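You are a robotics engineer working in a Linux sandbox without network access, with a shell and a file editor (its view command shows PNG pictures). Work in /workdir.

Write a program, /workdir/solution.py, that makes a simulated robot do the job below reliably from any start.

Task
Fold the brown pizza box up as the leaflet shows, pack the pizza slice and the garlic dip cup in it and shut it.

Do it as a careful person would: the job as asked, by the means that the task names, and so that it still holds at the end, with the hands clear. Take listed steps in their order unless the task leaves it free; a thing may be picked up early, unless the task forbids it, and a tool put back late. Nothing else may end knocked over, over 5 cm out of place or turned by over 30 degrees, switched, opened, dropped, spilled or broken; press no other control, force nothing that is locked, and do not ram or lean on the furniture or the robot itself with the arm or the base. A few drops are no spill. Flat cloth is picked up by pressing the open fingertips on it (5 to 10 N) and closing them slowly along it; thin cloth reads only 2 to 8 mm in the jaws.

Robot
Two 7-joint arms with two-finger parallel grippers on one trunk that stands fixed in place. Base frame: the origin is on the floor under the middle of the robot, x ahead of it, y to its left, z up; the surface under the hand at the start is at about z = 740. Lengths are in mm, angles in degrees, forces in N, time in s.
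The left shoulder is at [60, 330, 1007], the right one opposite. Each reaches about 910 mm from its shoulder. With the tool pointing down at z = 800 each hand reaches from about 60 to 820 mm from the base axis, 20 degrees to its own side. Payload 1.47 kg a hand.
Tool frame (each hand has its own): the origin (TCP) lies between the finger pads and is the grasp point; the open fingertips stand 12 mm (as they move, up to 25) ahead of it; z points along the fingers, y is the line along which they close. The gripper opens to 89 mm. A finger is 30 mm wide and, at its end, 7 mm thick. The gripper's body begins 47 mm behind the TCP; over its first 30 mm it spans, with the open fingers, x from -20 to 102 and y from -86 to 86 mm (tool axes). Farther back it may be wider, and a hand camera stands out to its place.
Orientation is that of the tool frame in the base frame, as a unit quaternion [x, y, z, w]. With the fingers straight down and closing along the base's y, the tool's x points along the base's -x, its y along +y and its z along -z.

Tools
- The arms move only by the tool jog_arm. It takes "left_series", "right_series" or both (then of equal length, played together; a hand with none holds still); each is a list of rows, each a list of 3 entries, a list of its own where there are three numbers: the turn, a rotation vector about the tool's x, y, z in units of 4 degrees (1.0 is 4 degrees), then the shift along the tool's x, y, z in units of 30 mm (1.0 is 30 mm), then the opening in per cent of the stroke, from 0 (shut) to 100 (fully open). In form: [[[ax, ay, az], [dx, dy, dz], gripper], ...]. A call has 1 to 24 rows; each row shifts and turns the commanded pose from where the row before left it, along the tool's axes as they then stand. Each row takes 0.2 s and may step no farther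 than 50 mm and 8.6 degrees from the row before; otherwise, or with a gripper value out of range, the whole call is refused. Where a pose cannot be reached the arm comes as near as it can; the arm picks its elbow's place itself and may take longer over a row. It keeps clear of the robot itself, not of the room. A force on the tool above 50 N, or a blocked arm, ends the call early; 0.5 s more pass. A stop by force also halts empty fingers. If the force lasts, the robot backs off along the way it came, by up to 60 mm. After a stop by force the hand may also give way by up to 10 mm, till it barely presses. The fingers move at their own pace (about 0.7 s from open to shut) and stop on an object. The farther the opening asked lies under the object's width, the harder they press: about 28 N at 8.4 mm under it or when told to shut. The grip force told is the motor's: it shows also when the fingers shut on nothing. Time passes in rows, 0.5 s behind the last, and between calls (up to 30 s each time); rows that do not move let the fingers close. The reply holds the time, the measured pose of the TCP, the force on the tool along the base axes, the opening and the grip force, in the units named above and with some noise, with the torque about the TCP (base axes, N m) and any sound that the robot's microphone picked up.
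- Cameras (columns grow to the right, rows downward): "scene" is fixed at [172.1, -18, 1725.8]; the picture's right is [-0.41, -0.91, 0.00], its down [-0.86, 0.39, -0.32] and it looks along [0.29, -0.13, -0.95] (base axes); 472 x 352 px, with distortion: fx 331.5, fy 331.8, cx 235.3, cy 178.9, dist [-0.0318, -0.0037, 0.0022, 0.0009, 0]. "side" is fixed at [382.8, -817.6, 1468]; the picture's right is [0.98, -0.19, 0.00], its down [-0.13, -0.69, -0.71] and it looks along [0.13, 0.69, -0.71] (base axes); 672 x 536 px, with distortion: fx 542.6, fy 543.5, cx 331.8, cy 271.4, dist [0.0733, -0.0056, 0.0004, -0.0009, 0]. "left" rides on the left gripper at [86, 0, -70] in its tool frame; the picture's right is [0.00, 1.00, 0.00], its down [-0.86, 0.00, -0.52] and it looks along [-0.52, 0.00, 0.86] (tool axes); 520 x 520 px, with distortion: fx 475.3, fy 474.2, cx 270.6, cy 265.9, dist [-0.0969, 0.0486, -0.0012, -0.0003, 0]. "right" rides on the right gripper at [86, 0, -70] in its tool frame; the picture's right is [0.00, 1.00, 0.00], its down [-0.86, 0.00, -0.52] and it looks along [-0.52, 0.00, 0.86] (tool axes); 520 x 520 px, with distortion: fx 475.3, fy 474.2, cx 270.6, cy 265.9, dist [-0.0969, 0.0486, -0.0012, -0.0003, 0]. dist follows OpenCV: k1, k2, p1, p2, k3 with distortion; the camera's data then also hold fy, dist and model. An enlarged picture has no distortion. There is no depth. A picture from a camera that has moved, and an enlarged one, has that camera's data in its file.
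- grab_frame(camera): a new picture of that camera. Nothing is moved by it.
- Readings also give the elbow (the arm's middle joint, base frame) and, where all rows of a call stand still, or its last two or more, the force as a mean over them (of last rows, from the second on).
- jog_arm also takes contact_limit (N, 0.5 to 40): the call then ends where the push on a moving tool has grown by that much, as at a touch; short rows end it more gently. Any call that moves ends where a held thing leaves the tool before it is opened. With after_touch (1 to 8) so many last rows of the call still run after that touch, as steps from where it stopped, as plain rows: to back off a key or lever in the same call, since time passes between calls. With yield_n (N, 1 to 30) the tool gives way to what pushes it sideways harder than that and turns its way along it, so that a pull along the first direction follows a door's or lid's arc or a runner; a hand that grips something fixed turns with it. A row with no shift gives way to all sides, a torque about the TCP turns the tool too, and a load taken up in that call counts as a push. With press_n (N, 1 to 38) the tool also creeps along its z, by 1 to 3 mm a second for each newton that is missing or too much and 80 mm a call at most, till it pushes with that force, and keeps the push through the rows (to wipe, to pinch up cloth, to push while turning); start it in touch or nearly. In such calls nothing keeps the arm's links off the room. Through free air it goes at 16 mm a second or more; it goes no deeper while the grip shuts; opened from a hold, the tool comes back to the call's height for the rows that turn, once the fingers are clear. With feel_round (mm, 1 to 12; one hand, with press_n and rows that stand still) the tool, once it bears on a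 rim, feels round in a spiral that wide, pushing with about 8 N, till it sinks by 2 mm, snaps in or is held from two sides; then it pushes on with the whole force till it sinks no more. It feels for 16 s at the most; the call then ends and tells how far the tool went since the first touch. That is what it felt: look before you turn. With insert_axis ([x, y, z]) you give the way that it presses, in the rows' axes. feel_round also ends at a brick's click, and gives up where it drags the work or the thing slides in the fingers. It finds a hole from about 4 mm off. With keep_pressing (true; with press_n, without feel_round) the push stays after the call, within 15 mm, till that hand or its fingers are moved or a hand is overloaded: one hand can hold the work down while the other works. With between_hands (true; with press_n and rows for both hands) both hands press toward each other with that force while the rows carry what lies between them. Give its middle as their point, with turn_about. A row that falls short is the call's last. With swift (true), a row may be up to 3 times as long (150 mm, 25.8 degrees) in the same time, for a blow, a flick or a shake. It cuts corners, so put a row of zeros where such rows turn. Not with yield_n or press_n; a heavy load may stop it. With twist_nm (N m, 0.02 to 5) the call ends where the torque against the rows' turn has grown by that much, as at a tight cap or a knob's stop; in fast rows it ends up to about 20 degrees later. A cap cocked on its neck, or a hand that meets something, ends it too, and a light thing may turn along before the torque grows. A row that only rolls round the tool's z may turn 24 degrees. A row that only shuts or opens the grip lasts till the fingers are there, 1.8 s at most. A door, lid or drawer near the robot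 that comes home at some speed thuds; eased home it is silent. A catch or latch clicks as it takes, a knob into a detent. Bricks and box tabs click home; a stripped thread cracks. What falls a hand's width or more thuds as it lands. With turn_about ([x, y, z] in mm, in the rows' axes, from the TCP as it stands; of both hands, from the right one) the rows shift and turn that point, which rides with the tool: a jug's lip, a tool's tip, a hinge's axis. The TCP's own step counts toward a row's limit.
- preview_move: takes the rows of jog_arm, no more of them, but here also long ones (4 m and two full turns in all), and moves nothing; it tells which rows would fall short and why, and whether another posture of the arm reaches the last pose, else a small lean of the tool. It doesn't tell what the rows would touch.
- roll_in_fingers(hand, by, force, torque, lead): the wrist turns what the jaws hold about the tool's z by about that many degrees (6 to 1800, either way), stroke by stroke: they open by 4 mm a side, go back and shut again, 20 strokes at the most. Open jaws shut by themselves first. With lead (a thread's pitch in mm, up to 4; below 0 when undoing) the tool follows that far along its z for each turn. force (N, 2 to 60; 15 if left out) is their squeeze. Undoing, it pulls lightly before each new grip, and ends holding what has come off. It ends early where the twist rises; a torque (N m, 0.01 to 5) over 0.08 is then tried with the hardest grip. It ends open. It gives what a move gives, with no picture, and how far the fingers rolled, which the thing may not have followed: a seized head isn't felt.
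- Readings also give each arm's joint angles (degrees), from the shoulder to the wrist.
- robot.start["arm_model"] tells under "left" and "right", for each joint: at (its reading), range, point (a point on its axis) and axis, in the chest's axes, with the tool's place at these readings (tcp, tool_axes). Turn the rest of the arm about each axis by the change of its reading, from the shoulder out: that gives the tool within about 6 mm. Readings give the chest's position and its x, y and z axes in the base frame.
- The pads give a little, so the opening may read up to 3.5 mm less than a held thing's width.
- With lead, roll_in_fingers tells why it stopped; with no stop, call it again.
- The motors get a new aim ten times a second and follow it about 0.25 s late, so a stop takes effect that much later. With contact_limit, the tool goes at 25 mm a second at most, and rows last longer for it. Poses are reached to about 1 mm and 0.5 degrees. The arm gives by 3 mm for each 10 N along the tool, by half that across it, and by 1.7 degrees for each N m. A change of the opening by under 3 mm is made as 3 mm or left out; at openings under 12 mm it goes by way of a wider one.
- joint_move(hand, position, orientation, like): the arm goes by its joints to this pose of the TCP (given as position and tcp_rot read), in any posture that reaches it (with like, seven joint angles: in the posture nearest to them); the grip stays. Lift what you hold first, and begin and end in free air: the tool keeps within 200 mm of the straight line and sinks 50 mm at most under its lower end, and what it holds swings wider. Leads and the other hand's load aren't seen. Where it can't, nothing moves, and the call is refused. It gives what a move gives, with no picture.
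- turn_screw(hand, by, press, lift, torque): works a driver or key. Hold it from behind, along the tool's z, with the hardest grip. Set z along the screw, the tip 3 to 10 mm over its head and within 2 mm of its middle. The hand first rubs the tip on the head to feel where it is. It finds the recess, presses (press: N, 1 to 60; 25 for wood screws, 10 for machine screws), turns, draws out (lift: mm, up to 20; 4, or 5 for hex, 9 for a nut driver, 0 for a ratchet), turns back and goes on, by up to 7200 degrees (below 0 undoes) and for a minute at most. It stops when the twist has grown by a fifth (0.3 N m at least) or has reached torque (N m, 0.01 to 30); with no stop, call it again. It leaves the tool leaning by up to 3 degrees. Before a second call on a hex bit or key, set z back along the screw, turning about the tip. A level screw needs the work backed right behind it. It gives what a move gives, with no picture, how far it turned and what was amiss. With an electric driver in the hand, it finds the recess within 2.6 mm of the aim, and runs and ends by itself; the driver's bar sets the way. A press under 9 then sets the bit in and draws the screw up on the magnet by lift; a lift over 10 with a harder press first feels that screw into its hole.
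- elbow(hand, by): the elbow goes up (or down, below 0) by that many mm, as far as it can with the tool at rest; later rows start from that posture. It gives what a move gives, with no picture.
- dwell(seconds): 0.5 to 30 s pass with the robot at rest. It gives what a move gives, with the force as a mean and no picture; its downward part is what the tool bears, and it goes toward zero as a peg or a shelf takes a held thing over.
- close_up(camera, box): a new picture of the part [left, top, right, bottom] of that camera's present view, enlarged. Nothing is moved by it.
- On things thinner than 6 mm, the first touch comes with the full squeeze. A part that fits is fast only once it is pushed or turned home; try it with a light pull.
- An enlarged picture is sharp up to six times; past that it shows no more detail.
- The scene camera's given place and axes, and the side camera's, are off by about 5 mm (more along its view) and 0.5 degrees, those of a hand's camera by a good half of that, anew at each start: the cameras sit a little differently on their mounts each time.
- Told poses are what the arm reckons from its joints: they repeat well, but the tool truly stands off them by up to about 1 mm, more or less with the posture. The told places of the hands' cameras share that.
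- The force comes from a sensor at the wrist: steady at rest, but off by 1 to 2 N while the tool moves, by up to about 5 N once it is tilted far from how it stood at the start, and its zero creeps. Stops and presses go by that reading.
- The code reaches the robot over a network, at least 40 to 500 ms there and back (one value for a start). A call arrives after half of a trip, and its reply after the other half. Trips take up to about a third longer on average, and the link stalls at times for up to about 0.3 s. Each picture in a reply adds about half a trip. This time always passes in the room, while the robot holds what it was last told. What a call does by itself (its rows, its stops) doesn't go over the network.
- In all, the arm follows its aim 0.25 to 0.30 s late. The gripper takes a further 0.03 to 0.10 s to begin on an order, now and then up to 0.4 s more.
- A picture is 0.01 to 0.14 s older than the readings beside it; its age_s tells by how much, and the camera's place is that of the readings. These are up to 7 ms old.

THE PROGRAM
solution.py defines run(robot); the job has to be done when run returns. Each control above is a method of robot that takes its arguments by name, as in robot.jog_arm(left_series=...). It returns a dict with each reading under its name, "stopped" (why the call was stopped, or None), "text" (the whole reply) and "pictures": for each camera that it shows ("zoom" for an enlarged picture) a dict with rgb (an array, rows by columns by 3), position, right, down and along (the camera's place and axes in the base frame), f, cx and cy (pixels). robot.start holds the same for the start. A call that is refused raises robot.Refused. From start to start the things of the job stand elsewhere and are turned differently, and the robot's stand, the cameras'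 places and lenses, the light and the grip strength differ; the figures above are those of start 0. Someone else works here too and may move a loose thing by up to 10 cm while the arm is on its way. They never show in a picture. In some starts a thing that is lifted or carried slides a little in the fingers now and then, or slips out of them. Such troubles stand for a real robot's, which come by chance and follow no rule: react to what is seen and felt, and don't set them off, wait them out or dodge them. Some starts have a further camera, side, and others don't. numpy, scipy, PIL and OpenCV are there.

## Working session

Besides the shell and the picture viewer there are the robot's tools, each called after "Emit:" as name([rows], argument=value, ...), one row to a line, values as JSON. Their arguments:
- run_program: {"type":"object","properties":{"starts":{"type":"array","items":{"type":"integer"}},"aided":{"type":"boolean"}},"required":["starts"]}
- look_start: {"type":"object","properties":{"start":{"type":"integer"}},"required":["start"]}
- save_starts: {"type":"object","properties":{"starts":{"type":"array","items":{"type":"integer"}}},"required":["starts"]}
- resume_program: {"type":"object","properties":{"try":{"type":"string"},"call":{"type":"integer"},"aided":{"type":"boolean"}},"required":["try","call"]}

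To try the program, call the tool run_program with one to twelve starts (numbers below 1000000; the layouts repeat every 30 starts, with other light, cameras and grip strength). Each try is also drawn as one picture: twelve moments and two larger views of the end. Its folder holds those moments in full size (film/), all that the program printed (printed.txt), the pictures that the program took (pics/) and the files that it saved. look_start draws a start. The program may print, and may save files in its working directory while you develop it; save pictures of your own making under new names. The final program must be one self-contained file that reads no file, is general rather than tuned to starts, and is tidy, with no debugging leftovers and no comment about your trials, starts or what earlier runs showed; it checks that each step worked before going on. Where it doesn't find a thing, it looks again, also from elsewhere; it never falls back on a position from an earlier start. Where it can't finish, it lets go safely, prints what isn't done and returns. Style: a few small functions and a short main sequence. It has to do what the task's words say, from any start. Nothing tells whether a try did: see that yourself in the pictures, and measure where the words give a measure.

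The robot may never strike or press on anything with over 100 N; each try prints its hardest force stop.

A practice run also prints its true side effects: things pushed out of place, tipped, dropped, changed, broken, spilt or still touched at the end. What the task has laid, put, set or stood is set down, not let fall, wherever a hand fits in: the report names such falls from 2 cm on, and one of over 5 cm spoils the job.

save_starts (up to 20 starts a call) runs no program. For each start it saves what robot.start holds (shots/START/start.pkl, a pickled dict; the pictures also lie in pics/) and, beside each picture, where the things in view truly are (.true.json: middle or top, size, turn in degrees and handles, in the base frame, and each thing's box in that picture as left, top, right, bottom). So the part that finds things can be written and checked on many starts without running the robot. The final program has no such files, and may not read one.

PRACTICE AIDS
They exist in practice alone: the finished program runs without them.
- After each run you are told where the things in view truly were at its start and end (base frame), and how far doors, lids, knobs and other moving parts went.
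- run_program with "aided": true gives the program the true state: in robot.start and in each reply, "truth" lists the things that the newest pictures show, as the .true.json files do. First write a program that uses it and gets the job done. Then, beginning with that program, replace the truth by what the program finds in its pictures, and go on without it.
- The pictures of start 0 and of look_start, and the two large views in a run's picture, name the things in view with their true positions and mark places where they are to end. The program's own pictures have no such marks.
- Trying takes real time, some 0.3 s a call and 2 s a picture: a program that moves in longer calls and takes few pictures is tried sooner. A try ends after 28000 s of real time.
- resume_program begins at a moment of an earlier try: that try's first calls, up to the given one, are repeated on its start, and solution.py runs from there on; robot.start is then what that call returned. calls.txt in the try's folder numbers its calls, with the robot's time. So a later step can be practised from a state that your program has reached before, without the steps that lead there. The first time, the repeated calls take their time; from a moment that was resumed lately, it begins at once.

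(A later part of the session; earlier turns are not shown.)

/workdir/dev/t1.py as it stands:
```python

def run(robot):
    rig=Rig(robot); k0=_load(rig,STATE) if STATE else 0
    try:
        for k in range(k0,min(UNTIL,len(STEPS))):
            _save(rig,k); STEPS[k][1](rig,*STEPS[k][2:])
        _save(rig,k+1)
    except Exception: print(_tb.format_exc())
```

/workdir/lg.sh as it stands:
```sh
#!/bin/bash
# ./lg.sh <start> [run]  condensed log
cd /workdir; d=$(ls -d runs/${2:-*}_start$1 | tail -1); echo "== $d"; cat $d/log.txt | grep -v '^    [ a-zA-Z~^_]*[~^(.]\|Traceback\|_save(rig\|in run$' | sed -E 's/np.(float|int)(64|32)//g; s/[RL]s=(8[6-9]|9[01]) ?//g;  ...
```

Emit:
resume_program(try="042_start13", call=125, aided=true)

```text
start 13: the program ran to its end; ended at 254 s after 20 calls; force stops 0; side effects: lunch box is still touched; lunch box inner is still touched; picture: runs/047_start13/film.png
truly, at the start (base frame, mm): brown pizza box middle [369.0, -182.0, 741.0], turned -178.0 degrees; pizza slice middle [493.0, 158.0, 750.0], turned 92.0 degrees; brown pizza box inside top [369.0, -183.0, 743.0], turned -178.0 degrees; garlic dip cup middle [434.0, 63.0, 752.0], turned -105.0 degrees; pizza box leaflet middle [728.0, -173.0, 873.0], turned -72.0 degrees; brown pizza box left back ear middle [484.0, -293.0, 741.0], turned to 0.0 degrees (shut 90.0, open 0.0); brown pizza box inner wall middle [363.0, -12.0, 741.0], turned to 0.0 degrees (shut 90.0, open 0.0); brown pizza box wall top middle [364.0, -39.0, 741.0], turned to -0.0 degrees (shut 90.0, open 0.0); brown pizza box left front ear middle [475.0, -60.0, 741.0], turned to -0.0 degrees (shut 90.0, open 0.0); brown pizza box left side middle [480.0, -178.0, 741.0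], turned to 0.0 degrees (shut 90.0, open 0.0); brown pizza box left lid wing middle [478.0, -407.0, 741.0], turned to 0.0 degrees (shut 90.0, open 0.0); brown pizza box front wall middle [365.0, -66.0, 741.0], turned to -0.0 degrees (shut 90.0, open 0.0); brown pizza box back wall middle [373.0, -297.0, 741.0], turned to -0.0 degrees (shut 90.0, open 0.0); brown pizza box lid middle [377.0, -408.0, 741.0], turned to 0.0 degrees (shut 90.0, open 0.0); brown pizza box right front ear middle [254.0, -68.0, 741.0], turned to -0.0 degrees (shut 90.0, open 0.0); brown pizza box lid flap middle [381.0, -514.0, 741.0], turned to 0.0 degrees (shut 90.0, open 0.0)
truly, at the end (base frame, mm): brown pizza box middle [405.0, -204.0, 741.0], turned -179.0 degrees; pizza slice middle [493.0, 158.0, 750.0], turned 92.0 degrees; brown pizza box inside top [405.0, -205.0, 743.0], turned -179.0 degrees; garlic dip cup middle [434.0, 63.0, 752.0], turned -105.0 degrees; brown pizza box inner wall middle [403.0, -118.0, 819.0], turned to 5.6 degrees (shut 90.0, open 0.0); brown pizza box wall top middle [403.0, -113.0, 793.0], turned to 5.5 degrees (shut 90.0, open 0.0); brown pizza box back wall middle [408.0, -319.0, 741.0], turned to 0.2 degrees (shut 90.0, open 0.0); brown pizza box front wall middle [403.0, -112.0, 766.0], turned to 90.2 degrees (shut 90.0, open 0.0); brown pizza box right front ear middle [344.0, -117.0, 767.0], turned to 91.3 degrees (shut 90.0, open 0.0); brown pizza box left front ear middle [463.0, -114.0, 769.0], turned to 90.1 degrees (shut 90.0, open 0.0); brown pizza box right side middle [317.0, -206.0, 766.0], turned to 86.1 degrees (shut 90.0, open 0.0); brown pizza box left side middle [494.0, -202.0, 765.0], turned to 83.7 degrees (shut 90.0, open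 0.0); brown pizza box right back ear middle [304.0, -316.0, 764.0], turned to -35.3 degrees (shut 90.0, open 0.0); brown pizza box left back ear middle [507.0, -314.0, 764.0], turned to -23.2 degrees (shut 90.0, open 0.0); brown pizza box lid middle [410.0, -430.0, 742.0], turned to -0.2 degrees (shut 90.0, open 0.0); brown pizza box right lid wing middle [309.0, -435.0, 742.0], turned to 0.1 degrees (shut 90.0, open 0.0)
truly, parts that move: brown pizza box left back ear turns from 90 (shut) to 0 (open) degrees: 0 at the start, -23.2 to 0 on the way, -23.2 at the end; brown pizza box inner wall turns from 90 (shut) to 0 (open) degrees: 0 at the start, 0 to 60.4 on the way, 5.6 at the end; brown pizza box wall top turns from 90 (shut) to 0 (open) degrees: -0 at the start, -0 to 24.2 on the way, 5.5 at the end; brown pizza box left front ear turns from 90 (shut) to 0 (open) degrees: -0 at the start, -0 to 91.4 on the way, 90.1 at the end; brown pizza box left side turns from 90 (shut) to 0 (open) degrees: 0 at the start, 0 to 86.1 on the way, 83.7 at the end; brown pizza box left lid wing turns from 90 (shut) to 0 (open) degrees: 0 at the start, 0 to 0 on the way, 0 at the end; brown pizza box front wall turns from 90 (shut) to 0 (open) degrees: -0 at the start, -0.1 to 90.7 on the way, 90.2 at the end; brown pizza box back wall turns from 90 (shut) to 0 (open) degrees: -0 at the start, -0 to 0.2 on the way, 0.2 at the end
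```

```bash
cd /workdir; ./lg.sh 13 | sed -E 's/[RL](s|fe)=8. ?//g' | grep -v '^ z='
```

```text
== runs/047_start13
STEP 6 front wall #125 t=220 at [403.5 -200.8] 1
locate 73 #127 t=223 box[2. -0.6] yaw-0.2 | 
 lift z0=-0.2 at=-2.7 F0=[-0.2 -0.3 0.6] F=[-0.3 12.6 2.7]
released #140 t=242 box[2. -2.6] yaw-0.2 | wt=6 iw=13 
hooked L p[-2.6 135.1 54.9] e[1.8 2.1 0.1] F[0.1 3.1 2.] g30.4 | fw=5 wt=23 iw=52 
pinched L p[-2.9 141.9 51.7] e[1.4 1.9 0.4] F[0.8 3.1 2.4] g3.1 | fw=5 wt=24 iw=60 
up L p[-3.6 94.2 99.] e[0.6 2.7 -0.8] F[0.9 3.2 -2.5] g3.1 | fw=83 wt=4 iw=3 
open L p[-4.4 84.6 100.7] e[0.1 1.1 0.2] F[0.1 1.2 2.2] g16.0 | fw=76 wt=12 iw=28 
RESIST L p[-4.3 81. 101.2] F[-3.3 6.4 14.7] g7.6 | fw=91 wt=5 iw=5 
 line 722, in raise_front_wall
 line 384, in ease
<run_path>.Trouble: something resists the left hand
```

```bash
cd /workdir && ls && cat mk.sh rs.sh lg.sh && wc -l src/*.py && cat src/a_geometry.py
```

```text
__pycache__
dev
lg.sh
mk.sh
pics
rs.sh
runs
shots
solution.py
src
start0
summ.py
#!/bin/bash
# ./mk.sh [file with a dev run()]  -> dev build;  ./mk.sh final -> tidy build
cd /workdir
if [ "$1" = final ]; then cat src/[a-z]_*.py | grep -v '#D$' > solution.py
else { cat src/[a-z]_*.py dev/wrap.py; python3 -c "
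import pickle;print('MODEL=',pickle.load(open('shots/0/start.pkl','rb'))['arm_model'])"; [ -n "$1" ] && cat "$1"; } > solution.py; fi
python3 -m py_compile solution.py
#!/bin/bash
# ./rs.sh <run dir> <step> [until]: dev build that resumes at a step
cd /workdir; ./mk.sh ${T:-dev/t1.py}; python3 -c "
import pickle,sys;d=pickle.load(open('runs/$1/st_%02d.pkl'%$2,'rb'));open('solution.py','a').write('STATE=%r\nUNTIL=${3:-99}\n'%d);print('resume $1 call',d['n'])"
#!/bin/bash
# ./lg.sh <start> [run]  condensed log
cd /workdir; d=$(ls -d runs/${2:-*}_start$1 | tail -1); echo "== $d"; cat $d/log.txt | grep -v '^    [ a-zA-Z~^_]*[~^(.]\|Traceback\|_save(rig\|in run$' | sed -E 's/np.(float|int)(64|32)//g; s/[RL]s=(8[6-9]|9[01]) ?//g; s/[RL][fb]e=(8[6-9]|9[0-3]|-[0-9]+) ?//g; s/ fw=(89|90|91) wt=(8[5-9]|9[0-5]) iw=(8[5-9]|9[0-5])//; s/  +/ /g; s/\[ /[/g; s/ \]/]/g; s/File "[^"]*", //; s/ e\[-?0. -?0. -?0.\]//g' | cut -c1-200
  127 src/a_geometry.py
  175 src/b_vision.py
  275 src/c_rig.py
  259 src/d_fold.py
  123 src/e_pack.py
   14 src/f_main.py
  973 total
"""Fold a flat pizza box as its leaflet shows, pack the slice and the dip cup, and shut it.

Lengths are in mm, angles in degrees, forces in N. Unless said otherwise, places are in the box
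frame: its origin is on the table under the middle of the base, X points to the far side wall,
Y to the front wall and Z up.
"""
import re

import cv2
import numpy as np
from numpy.linalg import inv, norm
from scipy.optimize import least_squares
from scipy.spatial.transform import Rotation

X, Y, Z = np.eye(3)
HANDS = ("left", "right")
TABLE = 740.0  # height of the table in the base frame
STROKE = 88.8  # full opening of a gripper
CARD = 2.6  # thickness of the card
WALL = 48.5  # height of a wall, from crease to crease

# The far half of each panel of the flat blank; the near half is its mirror image.
PANELS = {
    "base": [(0, -91.5), (86.5, -91.5), (86.5, 91.5), (0, 91.5)],
    "sides": [(86.5, -89), (135, -89), (135, 89), (86.5, 89)],
    "front ears": [(90, 89), (133, 89), (133, 128.5), (123, 148.5), (90, 148.5)],
    "back ears": [(90, -89), (90, -143), (123, -143), (133.5, -123), (133.5, -89)],
    "front wall": [(0, 91.5), (87.5, 91.5), (87.5, 141), (0, 141)],
    "inner wall": [(0, 141), (84, 141), (81, 193), (65, 193), (63, 196), (33, 196), (31, 193), (0, 193)],
    "slots": [(29.5, 83), (29.5, 88), (66, 88), (66, 83)],  # holes in the base, for the tabs
    "lid": [(0, -91.5), (0, -313), (83, -313), (83, -140), (86.5, -140), (86.5, -91.5)],
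    "wings": [(83, -145), (83, -306), (123, -290), (123, -190), (114, -172), (106, -160), (97, -150.5)],
    "flap": [(0, -313), (0, -353), (66, -353), (78, -313)],
}

# Length, width and height; where each goes in the box, and which way the hand then faces.
FOOD = {
    "pizza slice": {"size": (110, 54, 20), "place": (-32, -6), "azimuth": -90, "opening": 51},
    "dip cup": {"size": (48, 48, 24), "place": (36, -6), "azimuth": 0, "opening": 44},
}


class Trouble(Exception):
    """A step did not work out."""


# ---------------------------------------------------------------- geometry

def vec(*parts):
    return np.array(parts, float)


def cos_sin(angle):
    return np.cos(np.radians(angle)), np.sin(np.radians(angle))


def turn(axis, angle):
    return Rotation.from_rotvec(np.radians(angle) * np.asarray(axis) / norm(axis)).as_matrix()


def pose(place, axes=np.eye(3)):
    return np.vstack([np.c_[axes, place], [0, 0, 0, 1]])


def on_table(x, y, yaw):
    return pose([x, y, TABLE], turn(Z, yaw))


def apply(frame, points):
    return np.asarray(points, float) @ frame[:3, :3].T + frame[:3, 3]


def rotvec(frame):
    return Rotation.from_matrix(frame[:3, :3]).as_rotvec(degrees=True)


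def glide(start, end, step, swing):
    """Poses from start to end, at most step mm and swing degrees apart."""
    shift, spin = end[:3, 3] - start[:3, 3], rotvec(inv(start) @ end)
    count = max(1, int(np.ceil(max(norm(shift) / step, norm(spin) / swing) - 1e-6)))
    return [pose(start[:3, 3] + t * shift,
                 start[:3, :3] @ Rotation.from_rotvec(t * spin, degrees=True).as_matrix())
            for t in np.arange(1, count + 1) / count]


def facing(side, lean):
    """Tool axes: fingers down, camera toward side, the hand leaning away from that side."""
    c, s = cos_sin(lean)
    x, z = side * c + Z * s, side * s - Z * c
    return np.c_[x, np.cross(z, x), z]


def fingertip(axes, width, side=None, corner=0):
    """In tool axes: the pad's end on the finger toward side (else midway), at a corner (-1, 0, 1)."""
    ahead = np.interp(width / STROKE, [0, .12, .25, .5, .75, 1], [24.3, 25, 25.2, 23.7, 19.4, 12.5])
    return vec(15 * corner, 0 if side is None else np.sign(axes[:, 1] @ side) * width / 2, ahead)


def finger(place, axes, width, side=None, corner=0):
    """A waypoint (pose, opening) that puts that fingertip at place."""
    return pose(np.asarray(place) - axes @ fingertip(axes, width, side, corner), axes), width


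def covers(panels, points):
    """Which of the points lie on the named panels of the flat blank."""
    shapes = [np.float32(PANELS[name]) for name in panels]
    return np.array([any(cv2.pointPolygonTest(shape, (abs(x), y), False) >= 0 for shape in shapes)
                     for x, y in points[:, :2].tolist()])


def outline(flat):
    """Points round the flat panels, their outward normals, and which lie at a raised panel's foot."""
    points, normals, holes = [], [], []
    for name in flat:
        for start, end in zip(np.array(PANELS[name]), np.roll(PANELS[name], -1, 0)):
            length = norm(end - start)
            way = np.r_[end - start, 0] / length
            for along in np.arange(1.5, length - 1.4, .5 if length < 6 else 3):
                points.append(np.r_[start, 0] + along * way)
                normals.append(np.cross(way, Z))
                holes.append(name == "slots")
    points, normals = (np.vstack([v, np.multiply(v, [-1, 1, 1])]) for v in (points, normals))
    holes = np.tile(holes, 2)
    keep = holes | ~covers(flat, points + 4 * normals)
    foot = ~holes & covers(set(PANELS) - set(flat), points + normals)
    return (points + normals * foot[:, None] * CARD / 2)[keep], normals[keep], foot[keep]
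```

```bash
cd /workdir && cat src/b_vision.py src/c_rig.py
```

```text
# ---------------------------------------------------------------- seeing

BROWN, BLUE = .36, .14  # log(red / blue): card is above the first, the table under the second
ODD = .18  # colours farther apart than this belong to different things
IDEAL = (450, -115)  # the place of the box, in the base frame, that suits the arms best
CELL = 4.0  # of the table's map, which is laid out in the base frame
MAP = np.stack(np.meshgrid(np.arange(120, 900, CELL), np.arange(-760, 560, CELL), [TABLE],
                           indexing="ij"), -1)[:, :, 0]


class Picture:
    """A camera frame without its lens distortion; fix is the error of the camera's mount."""

    def __init__(self, data, fix):
        self.lens = np.array([[data["f"], 0, data["cx"]],
                              [0, data.get("fy", data["f"]), data["cy"]], [0, 0, 1]])
        self.told = pose(data["position"], np.c_[data["right"], data["down"], data["along"]])
        self.fix = fix
        rgb = cv2.undistort(np.float32(data["rgb"]), self.lens, np.float32(data.get("dist", [0] * 5)))
        rgb = cv2.GaussianBlur(rgb, (0, 0), .8) + 4
        dark = cv2.morphologyEx(np.uint8(rgb.max(2) < 45), cv2.MORPH_OPEN, np.ones((9, 9)))
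        rgb[cv2.dilate(dark, np.ones((13, 13))) > 0] = np.nan  # the fingers and the picture's rim
        self.brown = np.log(rgb[..., 0] / rgb[..., 2])
        self.green = np.log(rgb[..., 1] / np.sqrt(rgb[..., 0] * rgb[..., 2]))
        self.odd = self.unlike((-.5, .05))  # how far a colour is from the table's

    def unlike(self, brownness):
        """How far each pixel's colour is from the usual one in that range of brownness."""
        usual = (self.brown > brownness[0]) & (self.brown < brownness[1]) & (abs(self.green) < .12)
        if not usual.any():
            return 1 + 0 * self.brown
        return np.hypot(self.brown - np.median(self.brown[usual]), self.green - np.median(self.green[usual]))

    def camera(self):
        return self.told @ pose(self.fix[:3], Rotation.from_rotvec(self.fix[3:], degrees=True).as_matrix())

    def rays(self, points):
        """Directions, in the camera's axes, in which points of the base frame are seen."""
        seen = apply(inv(self.camera()), points)
        return seen / np.maximum(seen[..., 2:], 1e-3)

    def land(self, rays, height):
        """The points of the base frame at which rays come down to a height."""
        camera = self.camera()
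        rays = rays @ camera[:3, :3].T
        return camera[:3, 3] + rays * ((height - camera[2, 3]) / rays[:, 2])[:, None]

    def at(self, points, layer="brown"):
        """A colour measure at a grid of points of the base frame; NaN where nothing is seen."""
        pixels = np.float32(self.rays(points) @ self.lens.T)
        return cv2.remap(getattr(self, layer), pixels[..., 0], pixels[..., 1], cv2.INTER_LINEAR,
                         borderValue=np.nan)


def find_edges(picture, box, flat, reach):
    """Where card meets table within reach of the outline: rays, outline points and normals."""
    points, normals, foot = outline(flat)
    eye = apply(inv(box), picture.camera()[:3, 3])
    outside = ((eye - points) * normals).sum(1)
    rim = foot & (outside < 0) & (points[:, 1] > -85) & ("slots" not in flat)
    points[:, 2] = np.where(rim, WALL + CARD, np.where(outside > 0, 0, CARD))
    steps = np.arange(-reach - 2.5, reach + 2.6, .25)
    profile = picture.at(apply(box, points[:, None] + steps[:, None] * normals[:, None]))
    mean = np.lib.stride_tricks.sliding_window_view(profile, 10, 1).mean(2)
    inner, outer = mean[:, :-11], mean[:, 11:]
    contrast = np.where((inner > BROWN) & (outer < BROWN - .1), inner - outer, 0)
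    best = contrast.argmax(1)
    good = (contrast.max(1) > .3) & (best > 0) & (best < contrast.shape[1] - 1)
    good &= ~foot | rim | (outside > .15 * eye[2])
    found = points + steps[10 + best, None] * normals
    return picture.rays(apply(box, found[good])), points[good], normals[good]


def fit_box(pictures, box, flat, reaches=(10, 4, 2), doubt=(20, 20, 5), fixes=()):
    """Lay the outline on the pictures; the mount errors named in fixes are worked out with it.

    doubt is how far off the given box frame may be: along X, along Y and about Z.
    Returns the box frame, and how many edge points fix it in its least certain direction.
    """
    start = box

    def gaps(guess):
        for fix, value in zip(fixes, guess[3:].reshape(-1, 6)):
            fix[:] = value
        back = inv(start @ pose([*guess[:2], 0], turn(Z, guess[2])))
        return np.concatenate([((apply(back, picture.land(rays, TABLE + points[:, 2])) - points) * normals).sum(1)
                               for picture, (rays, points, normals) in zip(pictures, edges)])

    def misfit(guess):
        gap = gaps(guess)
        return np.r_[gap / (1 + (4 * gap / reach) ** 2) ** .25 / 2, guess / spread]

    spread = np.r_[doubt, np.tile([2, 2, 2, .2, .2, .2], len(fixes))]
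    guess = np.concatenate([np.zeros(3), *fixes])
    for reach in reaches:
        edges = [find_edges(picture, box, flat, reach) for picture in pictures]
        guess = least_squares(misfit, guess, x_scale=spread).x
        box = start @ pose([*guess[:2], 0], turn(Z, guess[2]))
    agree = np.vstack([normals for _, _, normals in edges])[abs(gaps(guess)) < 1.5, :2]
    return box, np.linalg.eigvalsh(agree.T @ agree)[0]


def table_map(pictures, layer):
    """A colour measure over the table; where pictures differ, the one that sees the table counts."""
    return np.fmin.reduce([picture.at(MAP, layer) for picture in pictures])


def stencil(flat, yaw, grow=0):
    """The flat panels as a mask in map cells, with the box's origin in its middle."""
    mask = np.zeros((201, 201), np.uint8)
    for name in flat:
        for mirror in (1, -1):
            shape = np.multiply(PANELS[name], [mirror, 1]) @ turn(Z, yaw)[:2, :2].T
            cv2.fillPoly(mask, [np.int32(np.round(shape[:, ::-1] / CELL)) + 100], 1)
    return cv2.dilate(mask, cv2.getStructuringElement(cv2.MORPH_ELLIPSE, (2 * grow + 1,) * 2))


def find_box(brown, flat):
    """The box frame that best explains the table's map, or None."""
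    card = np.float32(brown > BROWN) - np.float32(brown < BLUE)
    best, box = .9, None
    for yaw in range(-60, 61, 2):
        inside = stencil(flat, yaw)
        ring = stencil(flat, yaw, 6) - inside
        score = cv2.filter2D(card, -1, np.float32(inside / inside.sum() - ring / ring.sum()),
                             borderType=cv2.BORDER_CONSTANT)
        if score.max() > best:
            best, box = score.max(), on_table(*MAP.reshape(-1, 3)[score.argmax(), :2], yaw)
    return box


def best_place(odd, box, flat):
    """A box frame that both arms reach well, on the table and clear of the things on it."""
    blue = np.uint8(odd < ODD)
    _, labels, stats, _ = cv2.connectedComponentsWithStats(cv2.morphologyEx(blue, cv2.MORPH_OPEN, np.ones((7, 7))))
    hull = cv2.convexHull(cv2.findNonZero(np.uint8(labels == 1 + stats[1:, cv2.CC_STAT_AREA].argmax())))
    table = cv2.fillConvexPoly(np.zeros_like(blue), hull, 1)
    local = apply(inv(box), MAP)
    own = cv2.remap(stencil(flat, 0, 3 if "slots" in flat else 8), np.float32(local[..., 1] / CELL + 100),
                    np.float32(local[..., 0] / CELL + 100), cv2.INTER_NEAREST)
    free = np.uint8(blue | own | np.isnan(odd) | (1 - table))
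    free = cv2.morphologyEx(free, cv2.MORPH_CLOSE, np.ones((3, 3)))
    room = CELL * np.minimum(cv2.distanceTransform(free, cv2.DIST_L2, 5),
                             cv2.distanceTransform(table, cv2.DIST_L2, 5) + 5)
    cv2.imwrite(f"map_{len(flat)}.png", np.uint8(np.clip(np.hstack([np.nan_to_num(odd) * 300, room * 4]), 0, 255))[::-1])  #D
    ground = np.vstack([outline(flat)[0][::3], [(x, y, 0) for x in (-60, 0, 60) for y in range(-300, 90, 30)]])
    places = np.array([(x, y) for x in range(380, 541, 10) for y in range(-300, 1, 10)])
    choices = []
    for yaw in (-10, -5, 0, 5, 10):
        cells = np.int32((places[:, None] + (ground @ turn(Z, yaw).T)[:, :2] - MAP[0, 0, :2]) / CELL + .5)
        clear = np.minimum(room[cells[..., 0], cells[..., 1]].min(1), 44)
        score = clear - abs(places - IDEAL) @ [.1, .05] - .6 * abs(yaw)
        choices.append((score.max(), *places[score.argmax()], yaw, clear[score.argmax()]))
    print("place", max(choices))  #D
    return on_table(*max(choices)[1:4])



def find_food(picture, name, in_box=False):
    """The frame under a food's middle, with x along its length, or None."""
    length, width, height = FOOD[name]["size"]
    height += TABLE + CARD * in_box
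    mask = picture.unlike((BROWN, 1)) > ODD if in_box else picture.odd > ODD
    mask &= picture.brown > BROWN if name == "pizza slice" else picture.brown < BROWN
    mask = cv2.morphologyEx(np.uint8(mask), cv2.MORPH_OPEN, np.ones((5, 5)))
    for contour in cv2.findContours(mask, cv2.RETR_LIST, cv2.CHAIN_APPROX_NONE)[0]:
        rays = np.c_[contour[:, 0], np.ones(len(contour))] @ inv(picture.lens).T
        rim = np.float32(picture.land(rays, height)[:, :2])
        middle, sides, yaw = cv2.minAreaRect(rim)
        extra = np.sort(sides) - (width, length)
        if extra.max() > -20 and extra.max() < 40: print("  blob", name, np.round(middle), extra, cv2.contourArea(rim, True) / np.prod(sides))  #D
        if -7 < extra.min() and extra.max() < 20 and cv2.contourArea(rim) > .65 * np.prod(sides):
            return on_table(*middle, yaw + 90 * (sides[1] > sides[0]))
    return None

# ---------------------------------------------------------------- the robot

INWARD = {"left": -Y, "right": Y}
CAMERA = vec(86, 0, -70)  # in the tool frame; it looks straight down when the hand leans by LEVEL
LEVEL = 31


class Rig:
    """The robot, and what it knows of the box. A waypoint is a pose and an opening."""

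    def __init__(self, robot):
        self.robot, self.reading = robot, dict(robot.start)
        self.box, self.flat = on_table(*IDEAL, 0), set(PANELS)
        self.fix = {hand: np.zeros(6) for hand in HANDS}
        self.aim = {hand: (self.measured(hand), min(self.width(hand), STROKE)) for hand in HANDS}
        self.holding = ()  # which hand pins the card, and where
        self.pinned = False  # whether the box was seen since that hand came down
        self.heard = ""

    def call(self, control, **arguments):
        reply = getattr(self.robot, control)(**arguments)
        self.reading.update(reply)
        self.heard += "".join(line for line in reply["text"].splitlines() if line.startswith("heard"))
        self.note(control, reply)  #D
        return reply

    def measured(self, hand):
        return pose(self.reading[hand + "_position"],
                    Rotation.from_quat(self.reading[hand + "_tcp_rot"]).as_matrix())

    def point(self, hand, tip):
        """Where a point of the tool is."""
        return apply(inv(self.box) @ self.measured(hand), tip)

    def force(self, hand):
        return self.reading[hand + "_wrist_force"] @ self.box[:3, :3]

    def width(self, hand):
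        return self.reading[hand + "_grip_width"]

    def here(self, hand, shift=(0, 0, 0), width=None):
        """The waypoint that the hand was last sent to, shifted or with another opening."""
        frame, opening = self.aim[hand]
        return pose(shift) @ inv(self.box) @ frame, opening if width is None else width

    def move(self, ways, step=40, swing=8, **options):
        """Take each hand through its waypoints. Returns whether a touch ended the move."""
        legs = {hand: [self.aim[hand]] for hand in ways}
        for hand, way in ways.items():
            for frame, width in way:
                start, opening = legs[hand][-1]
                poses = glide(start, self.box @ frame, step, swing)
                legs[hand] += zip(poses, np.linspace(opening, width, len(poses) + 1)[1:])
        row, rows = 1, max(map(len, legs.values()))
        while row < rows:
            parts = {hand: (leg + leg[-1:] * rows)[row:min(row + 24, rows)] for hand, leg in legs.items()}
            reply = self.call("jog_arm", **options, **{
                hand + "_series": series(self.aim[hand][0], part) for hand, part in parts.items()})
            stopped = reply["stopped"]
            done = int(re.search(r"row (\d+)", stopped)[1]) if stopped and "row " in stopped else 24
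            for hand, part in parts.items():
                frame, width = part[:done][-1]
                self.aim[hand] = (self.measured(hand) if stopped or "press_n" in options else frame), width
                if "out of reach" in reply["text"] and norm((self.measured(hand) - frame)[:3, 3]) > 8:
                    self.aim[hand] = self.measured(hand), width
                    raise Trouble(f"the {hand} arm does not reach")
            if stopped and "as much as was asked" in stopped:
                return True
            if stopped and "left the tool" not in stopped:
                raise Trouble(stopped)
            row += done
        return False

    def go(self, hand, *way, **options):
        return self.move({hand: way}, **options)

    def ease(self, hand, *way, limit=20, **options):
        """A move in touch with the card, which must not meet much resistance."""
        if self.go(hand, *way, contact_limit=limit, **options):
            self.show("RESIST", hand)  #D
            raise Trouble(f"something resists the {hand} hand")

    def nudge(self, hand, shift, **options):
        return self.go(hand, self.here(hand, shift), **options)

    def grip(self, hand, width):
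        self.go(hand, *[self.here(hand, width=width)] * 4)

    def wait(self, seconds):
        self.call("dwell", seconds=seconds)

    def settle(self, hand):
        """In free air the hand is where it was sent: reckon on from there."""
        self.aim[hand] = self.measured(hand), self.aim[hand][1]

    def picture(self, hand):
        data = self.call("grab_frame", camera=hand)["pictures"][hand]
        self.settle(hand)
        return Picture(data, self.fix[hand])

    def give(self, hand, tip):
        """How far a point of the tool yields to a force (3 x 3, mm per N): joints, then wrist."""
        model, chain, levers = self.robot.start["arm_model"][hand], np.eye(4), []
        tool = self.measured(hand)
        point = apply(tool, tip) - self.reading["chest position"]
        for place, axis, angle, start in zip(model["point"], model["axis"],
                                             self.reading[hand + "_joint angles"], model["at"]):
            levers.append(np.cross(chain[:3, :3] @ axis, point - apply(chain, place)))
            axes = turn(axis, angle - start)
            chain = chain @ pose(place - axes @ place, axes)
        levers, offset = np.array(levers), tool[:3, :3] @ tip
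        joints = levers.T @ np.diag([.3, .9, 1.6, 1, 0, 1.8, 3.2]) @ levers * 1e-6
        wrist = (.127 * np.eye(3) + .116 * np.outer(tool[:3, 2], tool[:3, 2])
                 + 19e-6 * (offset @ offset * np.eye(3) - np.outer(offset, offset)))
        return self.box[:3, :3].T @ (joints + wrist) @ self.box[:3, :3]

    def push(self, hand, tip, shift, force):
        """Shift a point of the tool while bringing the force on it to force."""
        self.nudge(hand, shift - self.give(hand, tip) @ (force - self.force(hand)), step=3)


def series(start, waypoints):
    """Rows for jog_arm."""
    rows = []
    for frame, width in waypoints:
        step, start = inv(start) @ frame, frame
        rows.append([(rotvec(step) / 4).tolist(), (step[:3, 3] / 30).tolist(),
                     float(np.clip(100 * width / STROKE, 0, 100))])
    return rows


def view(eye, side, lean=LEVEL):
    """The waypoint that puts a hand's camera at eye."""
    axes = facing(side, lean)
    return pose(eye - axes @ CAMERA, axes), STROKE


# ---------------------------------------------------------------- finding and placing the box

POSTURE = {"left": [25, 0, -30, 80, 30, 100, -90], "right": [60, -5, -60, 70, 20, 105, -90]}


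def go_high(rig, hand, x=500, y=0):
    """Take a hand straight up, then by its joints to a lookout, in the arm's usual posture."""
    frame, _ = view(vec(x, y + (200 if hand == "left" else -330), TABLE + 600), INWARD[hand])
    rig.nudge(hand, Z * max(0, TABLE + 380 - rig.aim[hand][0][2, 3]))
    rig.call("joint_move", hand=hand, position=frame[:3, 3].tolist(), like=POSTURE[hand],
             orientation=Rotation.from_matrix(frame[:3, :3]).as_quat().tolist())
    rig.aim[hand] = frame, rig.aim[hand][1]
    rig.grip(hand, STROKE)


def survey(rig):
    """Look over the table from high up and find the box; returns the pictures."""
    let_go(rig, *rig.holding[:1])
    pictures = []
    for x, y in ((500, 0), (420, 90), (560, -90)):
        for hand in HANDS:
            go_high(rig, hand, x, y)
        pictures += [rig.picture(hand) for hand in HANDS]
        box = find_box(table_map(pictures, "brown"), rig.flat)
        if box is not None:
            rig.box, support = fit_box(pictures, box, rig.flat, (16, 8, 5))
            rig.state(f"survey {support:.0f}")  #D
            if support > 10:
                return pictures
    raise Trouble("the box is not to be seen")


def locate(rig, hand, eye, side=None, lean=LEVEL):
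    """Look down from eye and correct the box frame; returns the picture."""
    if rig.reading[hand + "_joint angles"][5] < 0:  # the wrist has flipped over
        print("   flipped", hand)  #D
        go_high(rig, hand)
    for shift in (0 * Z, 50 * Z):
        rig.go(hand, view(eye + shift, INWARD[hand] if side is None else side, lean))
        picture = rig.picture(hand)
        box, support = fit_box([picture], rig.box, rig.flat, doubt=(3, 3, .5) if rig.pinned else (20, 20, 5))
        if support > 6:
            rig.box, rig.pinned = box, bool(rig.holding)
        rig.state(f"{'locate' if support > 6 else 'MISSED'} {support:.0f}")  #D
        if support > 6 or rig.pinned:
            return picture
    raise Trouble("the box is not where it was")


def calibrate(rig):
    """Work out how the hand cameras sit, from views of the flat blank with the hands turned."""
    pictures = []
    for left, right in ((view(vec(0, 110, 300), -Y), view(vec(0, -240, 300), Y)),
                        (view(vec(110, 120, 270), X, 8), view(vec(110, -230, 270), X, 8)),
                        (view(vec(0, 190, 250), -Y, 55), view(vec(0, -300, 250), Y, 55))):
        rig.move({"left": [left], "right": [right]})
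        pictures += [rig.picture(hand) for hand in HANDS]
    box, support = fit_box(pictures, rig.box, rig.flat, (12, 6, 3, 2), fixes=list(rig.fix.values()))
    if support < 150:
        for fix in rig.fix.values():
            fix[:] = 0
        raise Trouble("the blank is not where it was")
    rig.box = box
    rig.state(f"calib {support:.0f} {rig.fix}")  #D


def touch_down(rig, hand, y, width, lean):
    """Set both fingertips on the card, on the box's middle line; returns their tool point."""
    axes = facing(INWARD[hand], lean)
    tip = fingertip(axes, width, None, -1)
    rig.go(hand, finger([0, y, 130], axes, width, None, -1), finger([0, y, 65], axes, width, None, -1))
    rig.ease(hand, finger([0, y, 10], axes, width, None, -1), limit=5)
    if not rig.nudge(hand, -18 * Z, step=3, contact_limit=3):
        raise Trouble("no card under the fingers")
    return tip


def press(rig, force, ways, **options):
    """Bear down with force through the waypoints; with two hands, both must lean alike."""
    down = -rig.aim[next(iter(ways))][0][2, :3]
    rig.move(ways, press_n=force, insert_axis=down.tolist(), **options)


def let_go(rig, *hands):
    """Take hands off the card without dragging it along."""
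    rig.holding, rig.pinned = (), False
    for hand in hands:
        rig.nudge(hand, rig.give(hand, vec(-15, 0, 22)) @ rig.force(hand) + 2 * Z, step=3)
        rig.nudge(hand, 20 * Z)
        rig.settle(hand)
        rig.nudge(hand, 90 * Z)


def make_room(rig):
    """Slide the box under the fingertips of both hands to where they can work on it."""
    for attempt in range(7):
        odd = table_map(survey(rig), "odd")
        shift = inv(rig.box) @ best_place(odd, rig.box, rig.flat)
        if norm(shift[:3, 3]) < 16 + 3 * attempt and norm(rotvec(shift)) < 5:
            return
        travel = max(norm(apply(shift, y * Y) - y * Y) for y in (40, -190))
        share = min(1.3, 150 / travel)  # the card lags behind the fingers
        shift = pose(share * shift[:3, 3], turn(Z, share * rotvec(shift)[2]))
        locate(rig, "right", vec(0, -190, 330))
        touch_down(rig, "right", -190, 50, 40)
        touch_down(rig, "left", 40, 50, 40)
        press(rig, 9, {hand: [rig.here(hand)] * 3 for hand in HANDS})
        rig.show("press")  #D
        press(rig, 9, {hand: [(shift @ rig.here(hand)[0], 50)] for hand in HANDS}, step=6, swing=1.5)
        rig.show("slid")  #D
        rig.box = rig.box @ shift
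        let_go(rig, *HANDS)
        rig.state("slid", "right")  #D
    raise Trouble("the box does not slide")


def hold(rig, hand, y, force, width=44, lean=45):
    """Have a hand pin the card to the table, unless it does so already."""
    if rig.holding == (hand, y):
        return
    release(rig)
    tip = touch_down(rig, hand, y, width, lean)
    for _ in range(4):
        now = rig.force(hand)
        if abs(force - now[2]) < 3 and norm(now[:2]) < 2.5:
            break
        rig.push(hand, tip, 0 * Z, min(force, now[2] + 16) * Z)
    press(rig, force, {hand: [rig.here(hand)] * 3}, keep_pressing=True)
    rig.holding = hand, y
    rig.show("hold", hand)  #D


def release(rig):
    """Let go of the card and draw both hands back to their own ends of it."""
    let_go(rig, *rig.holding[:1])
    rig.move({"left": [view(vec(0, 130, 300), -Y)], "right": [view(vec(0, -330, 330), Y)]})
```

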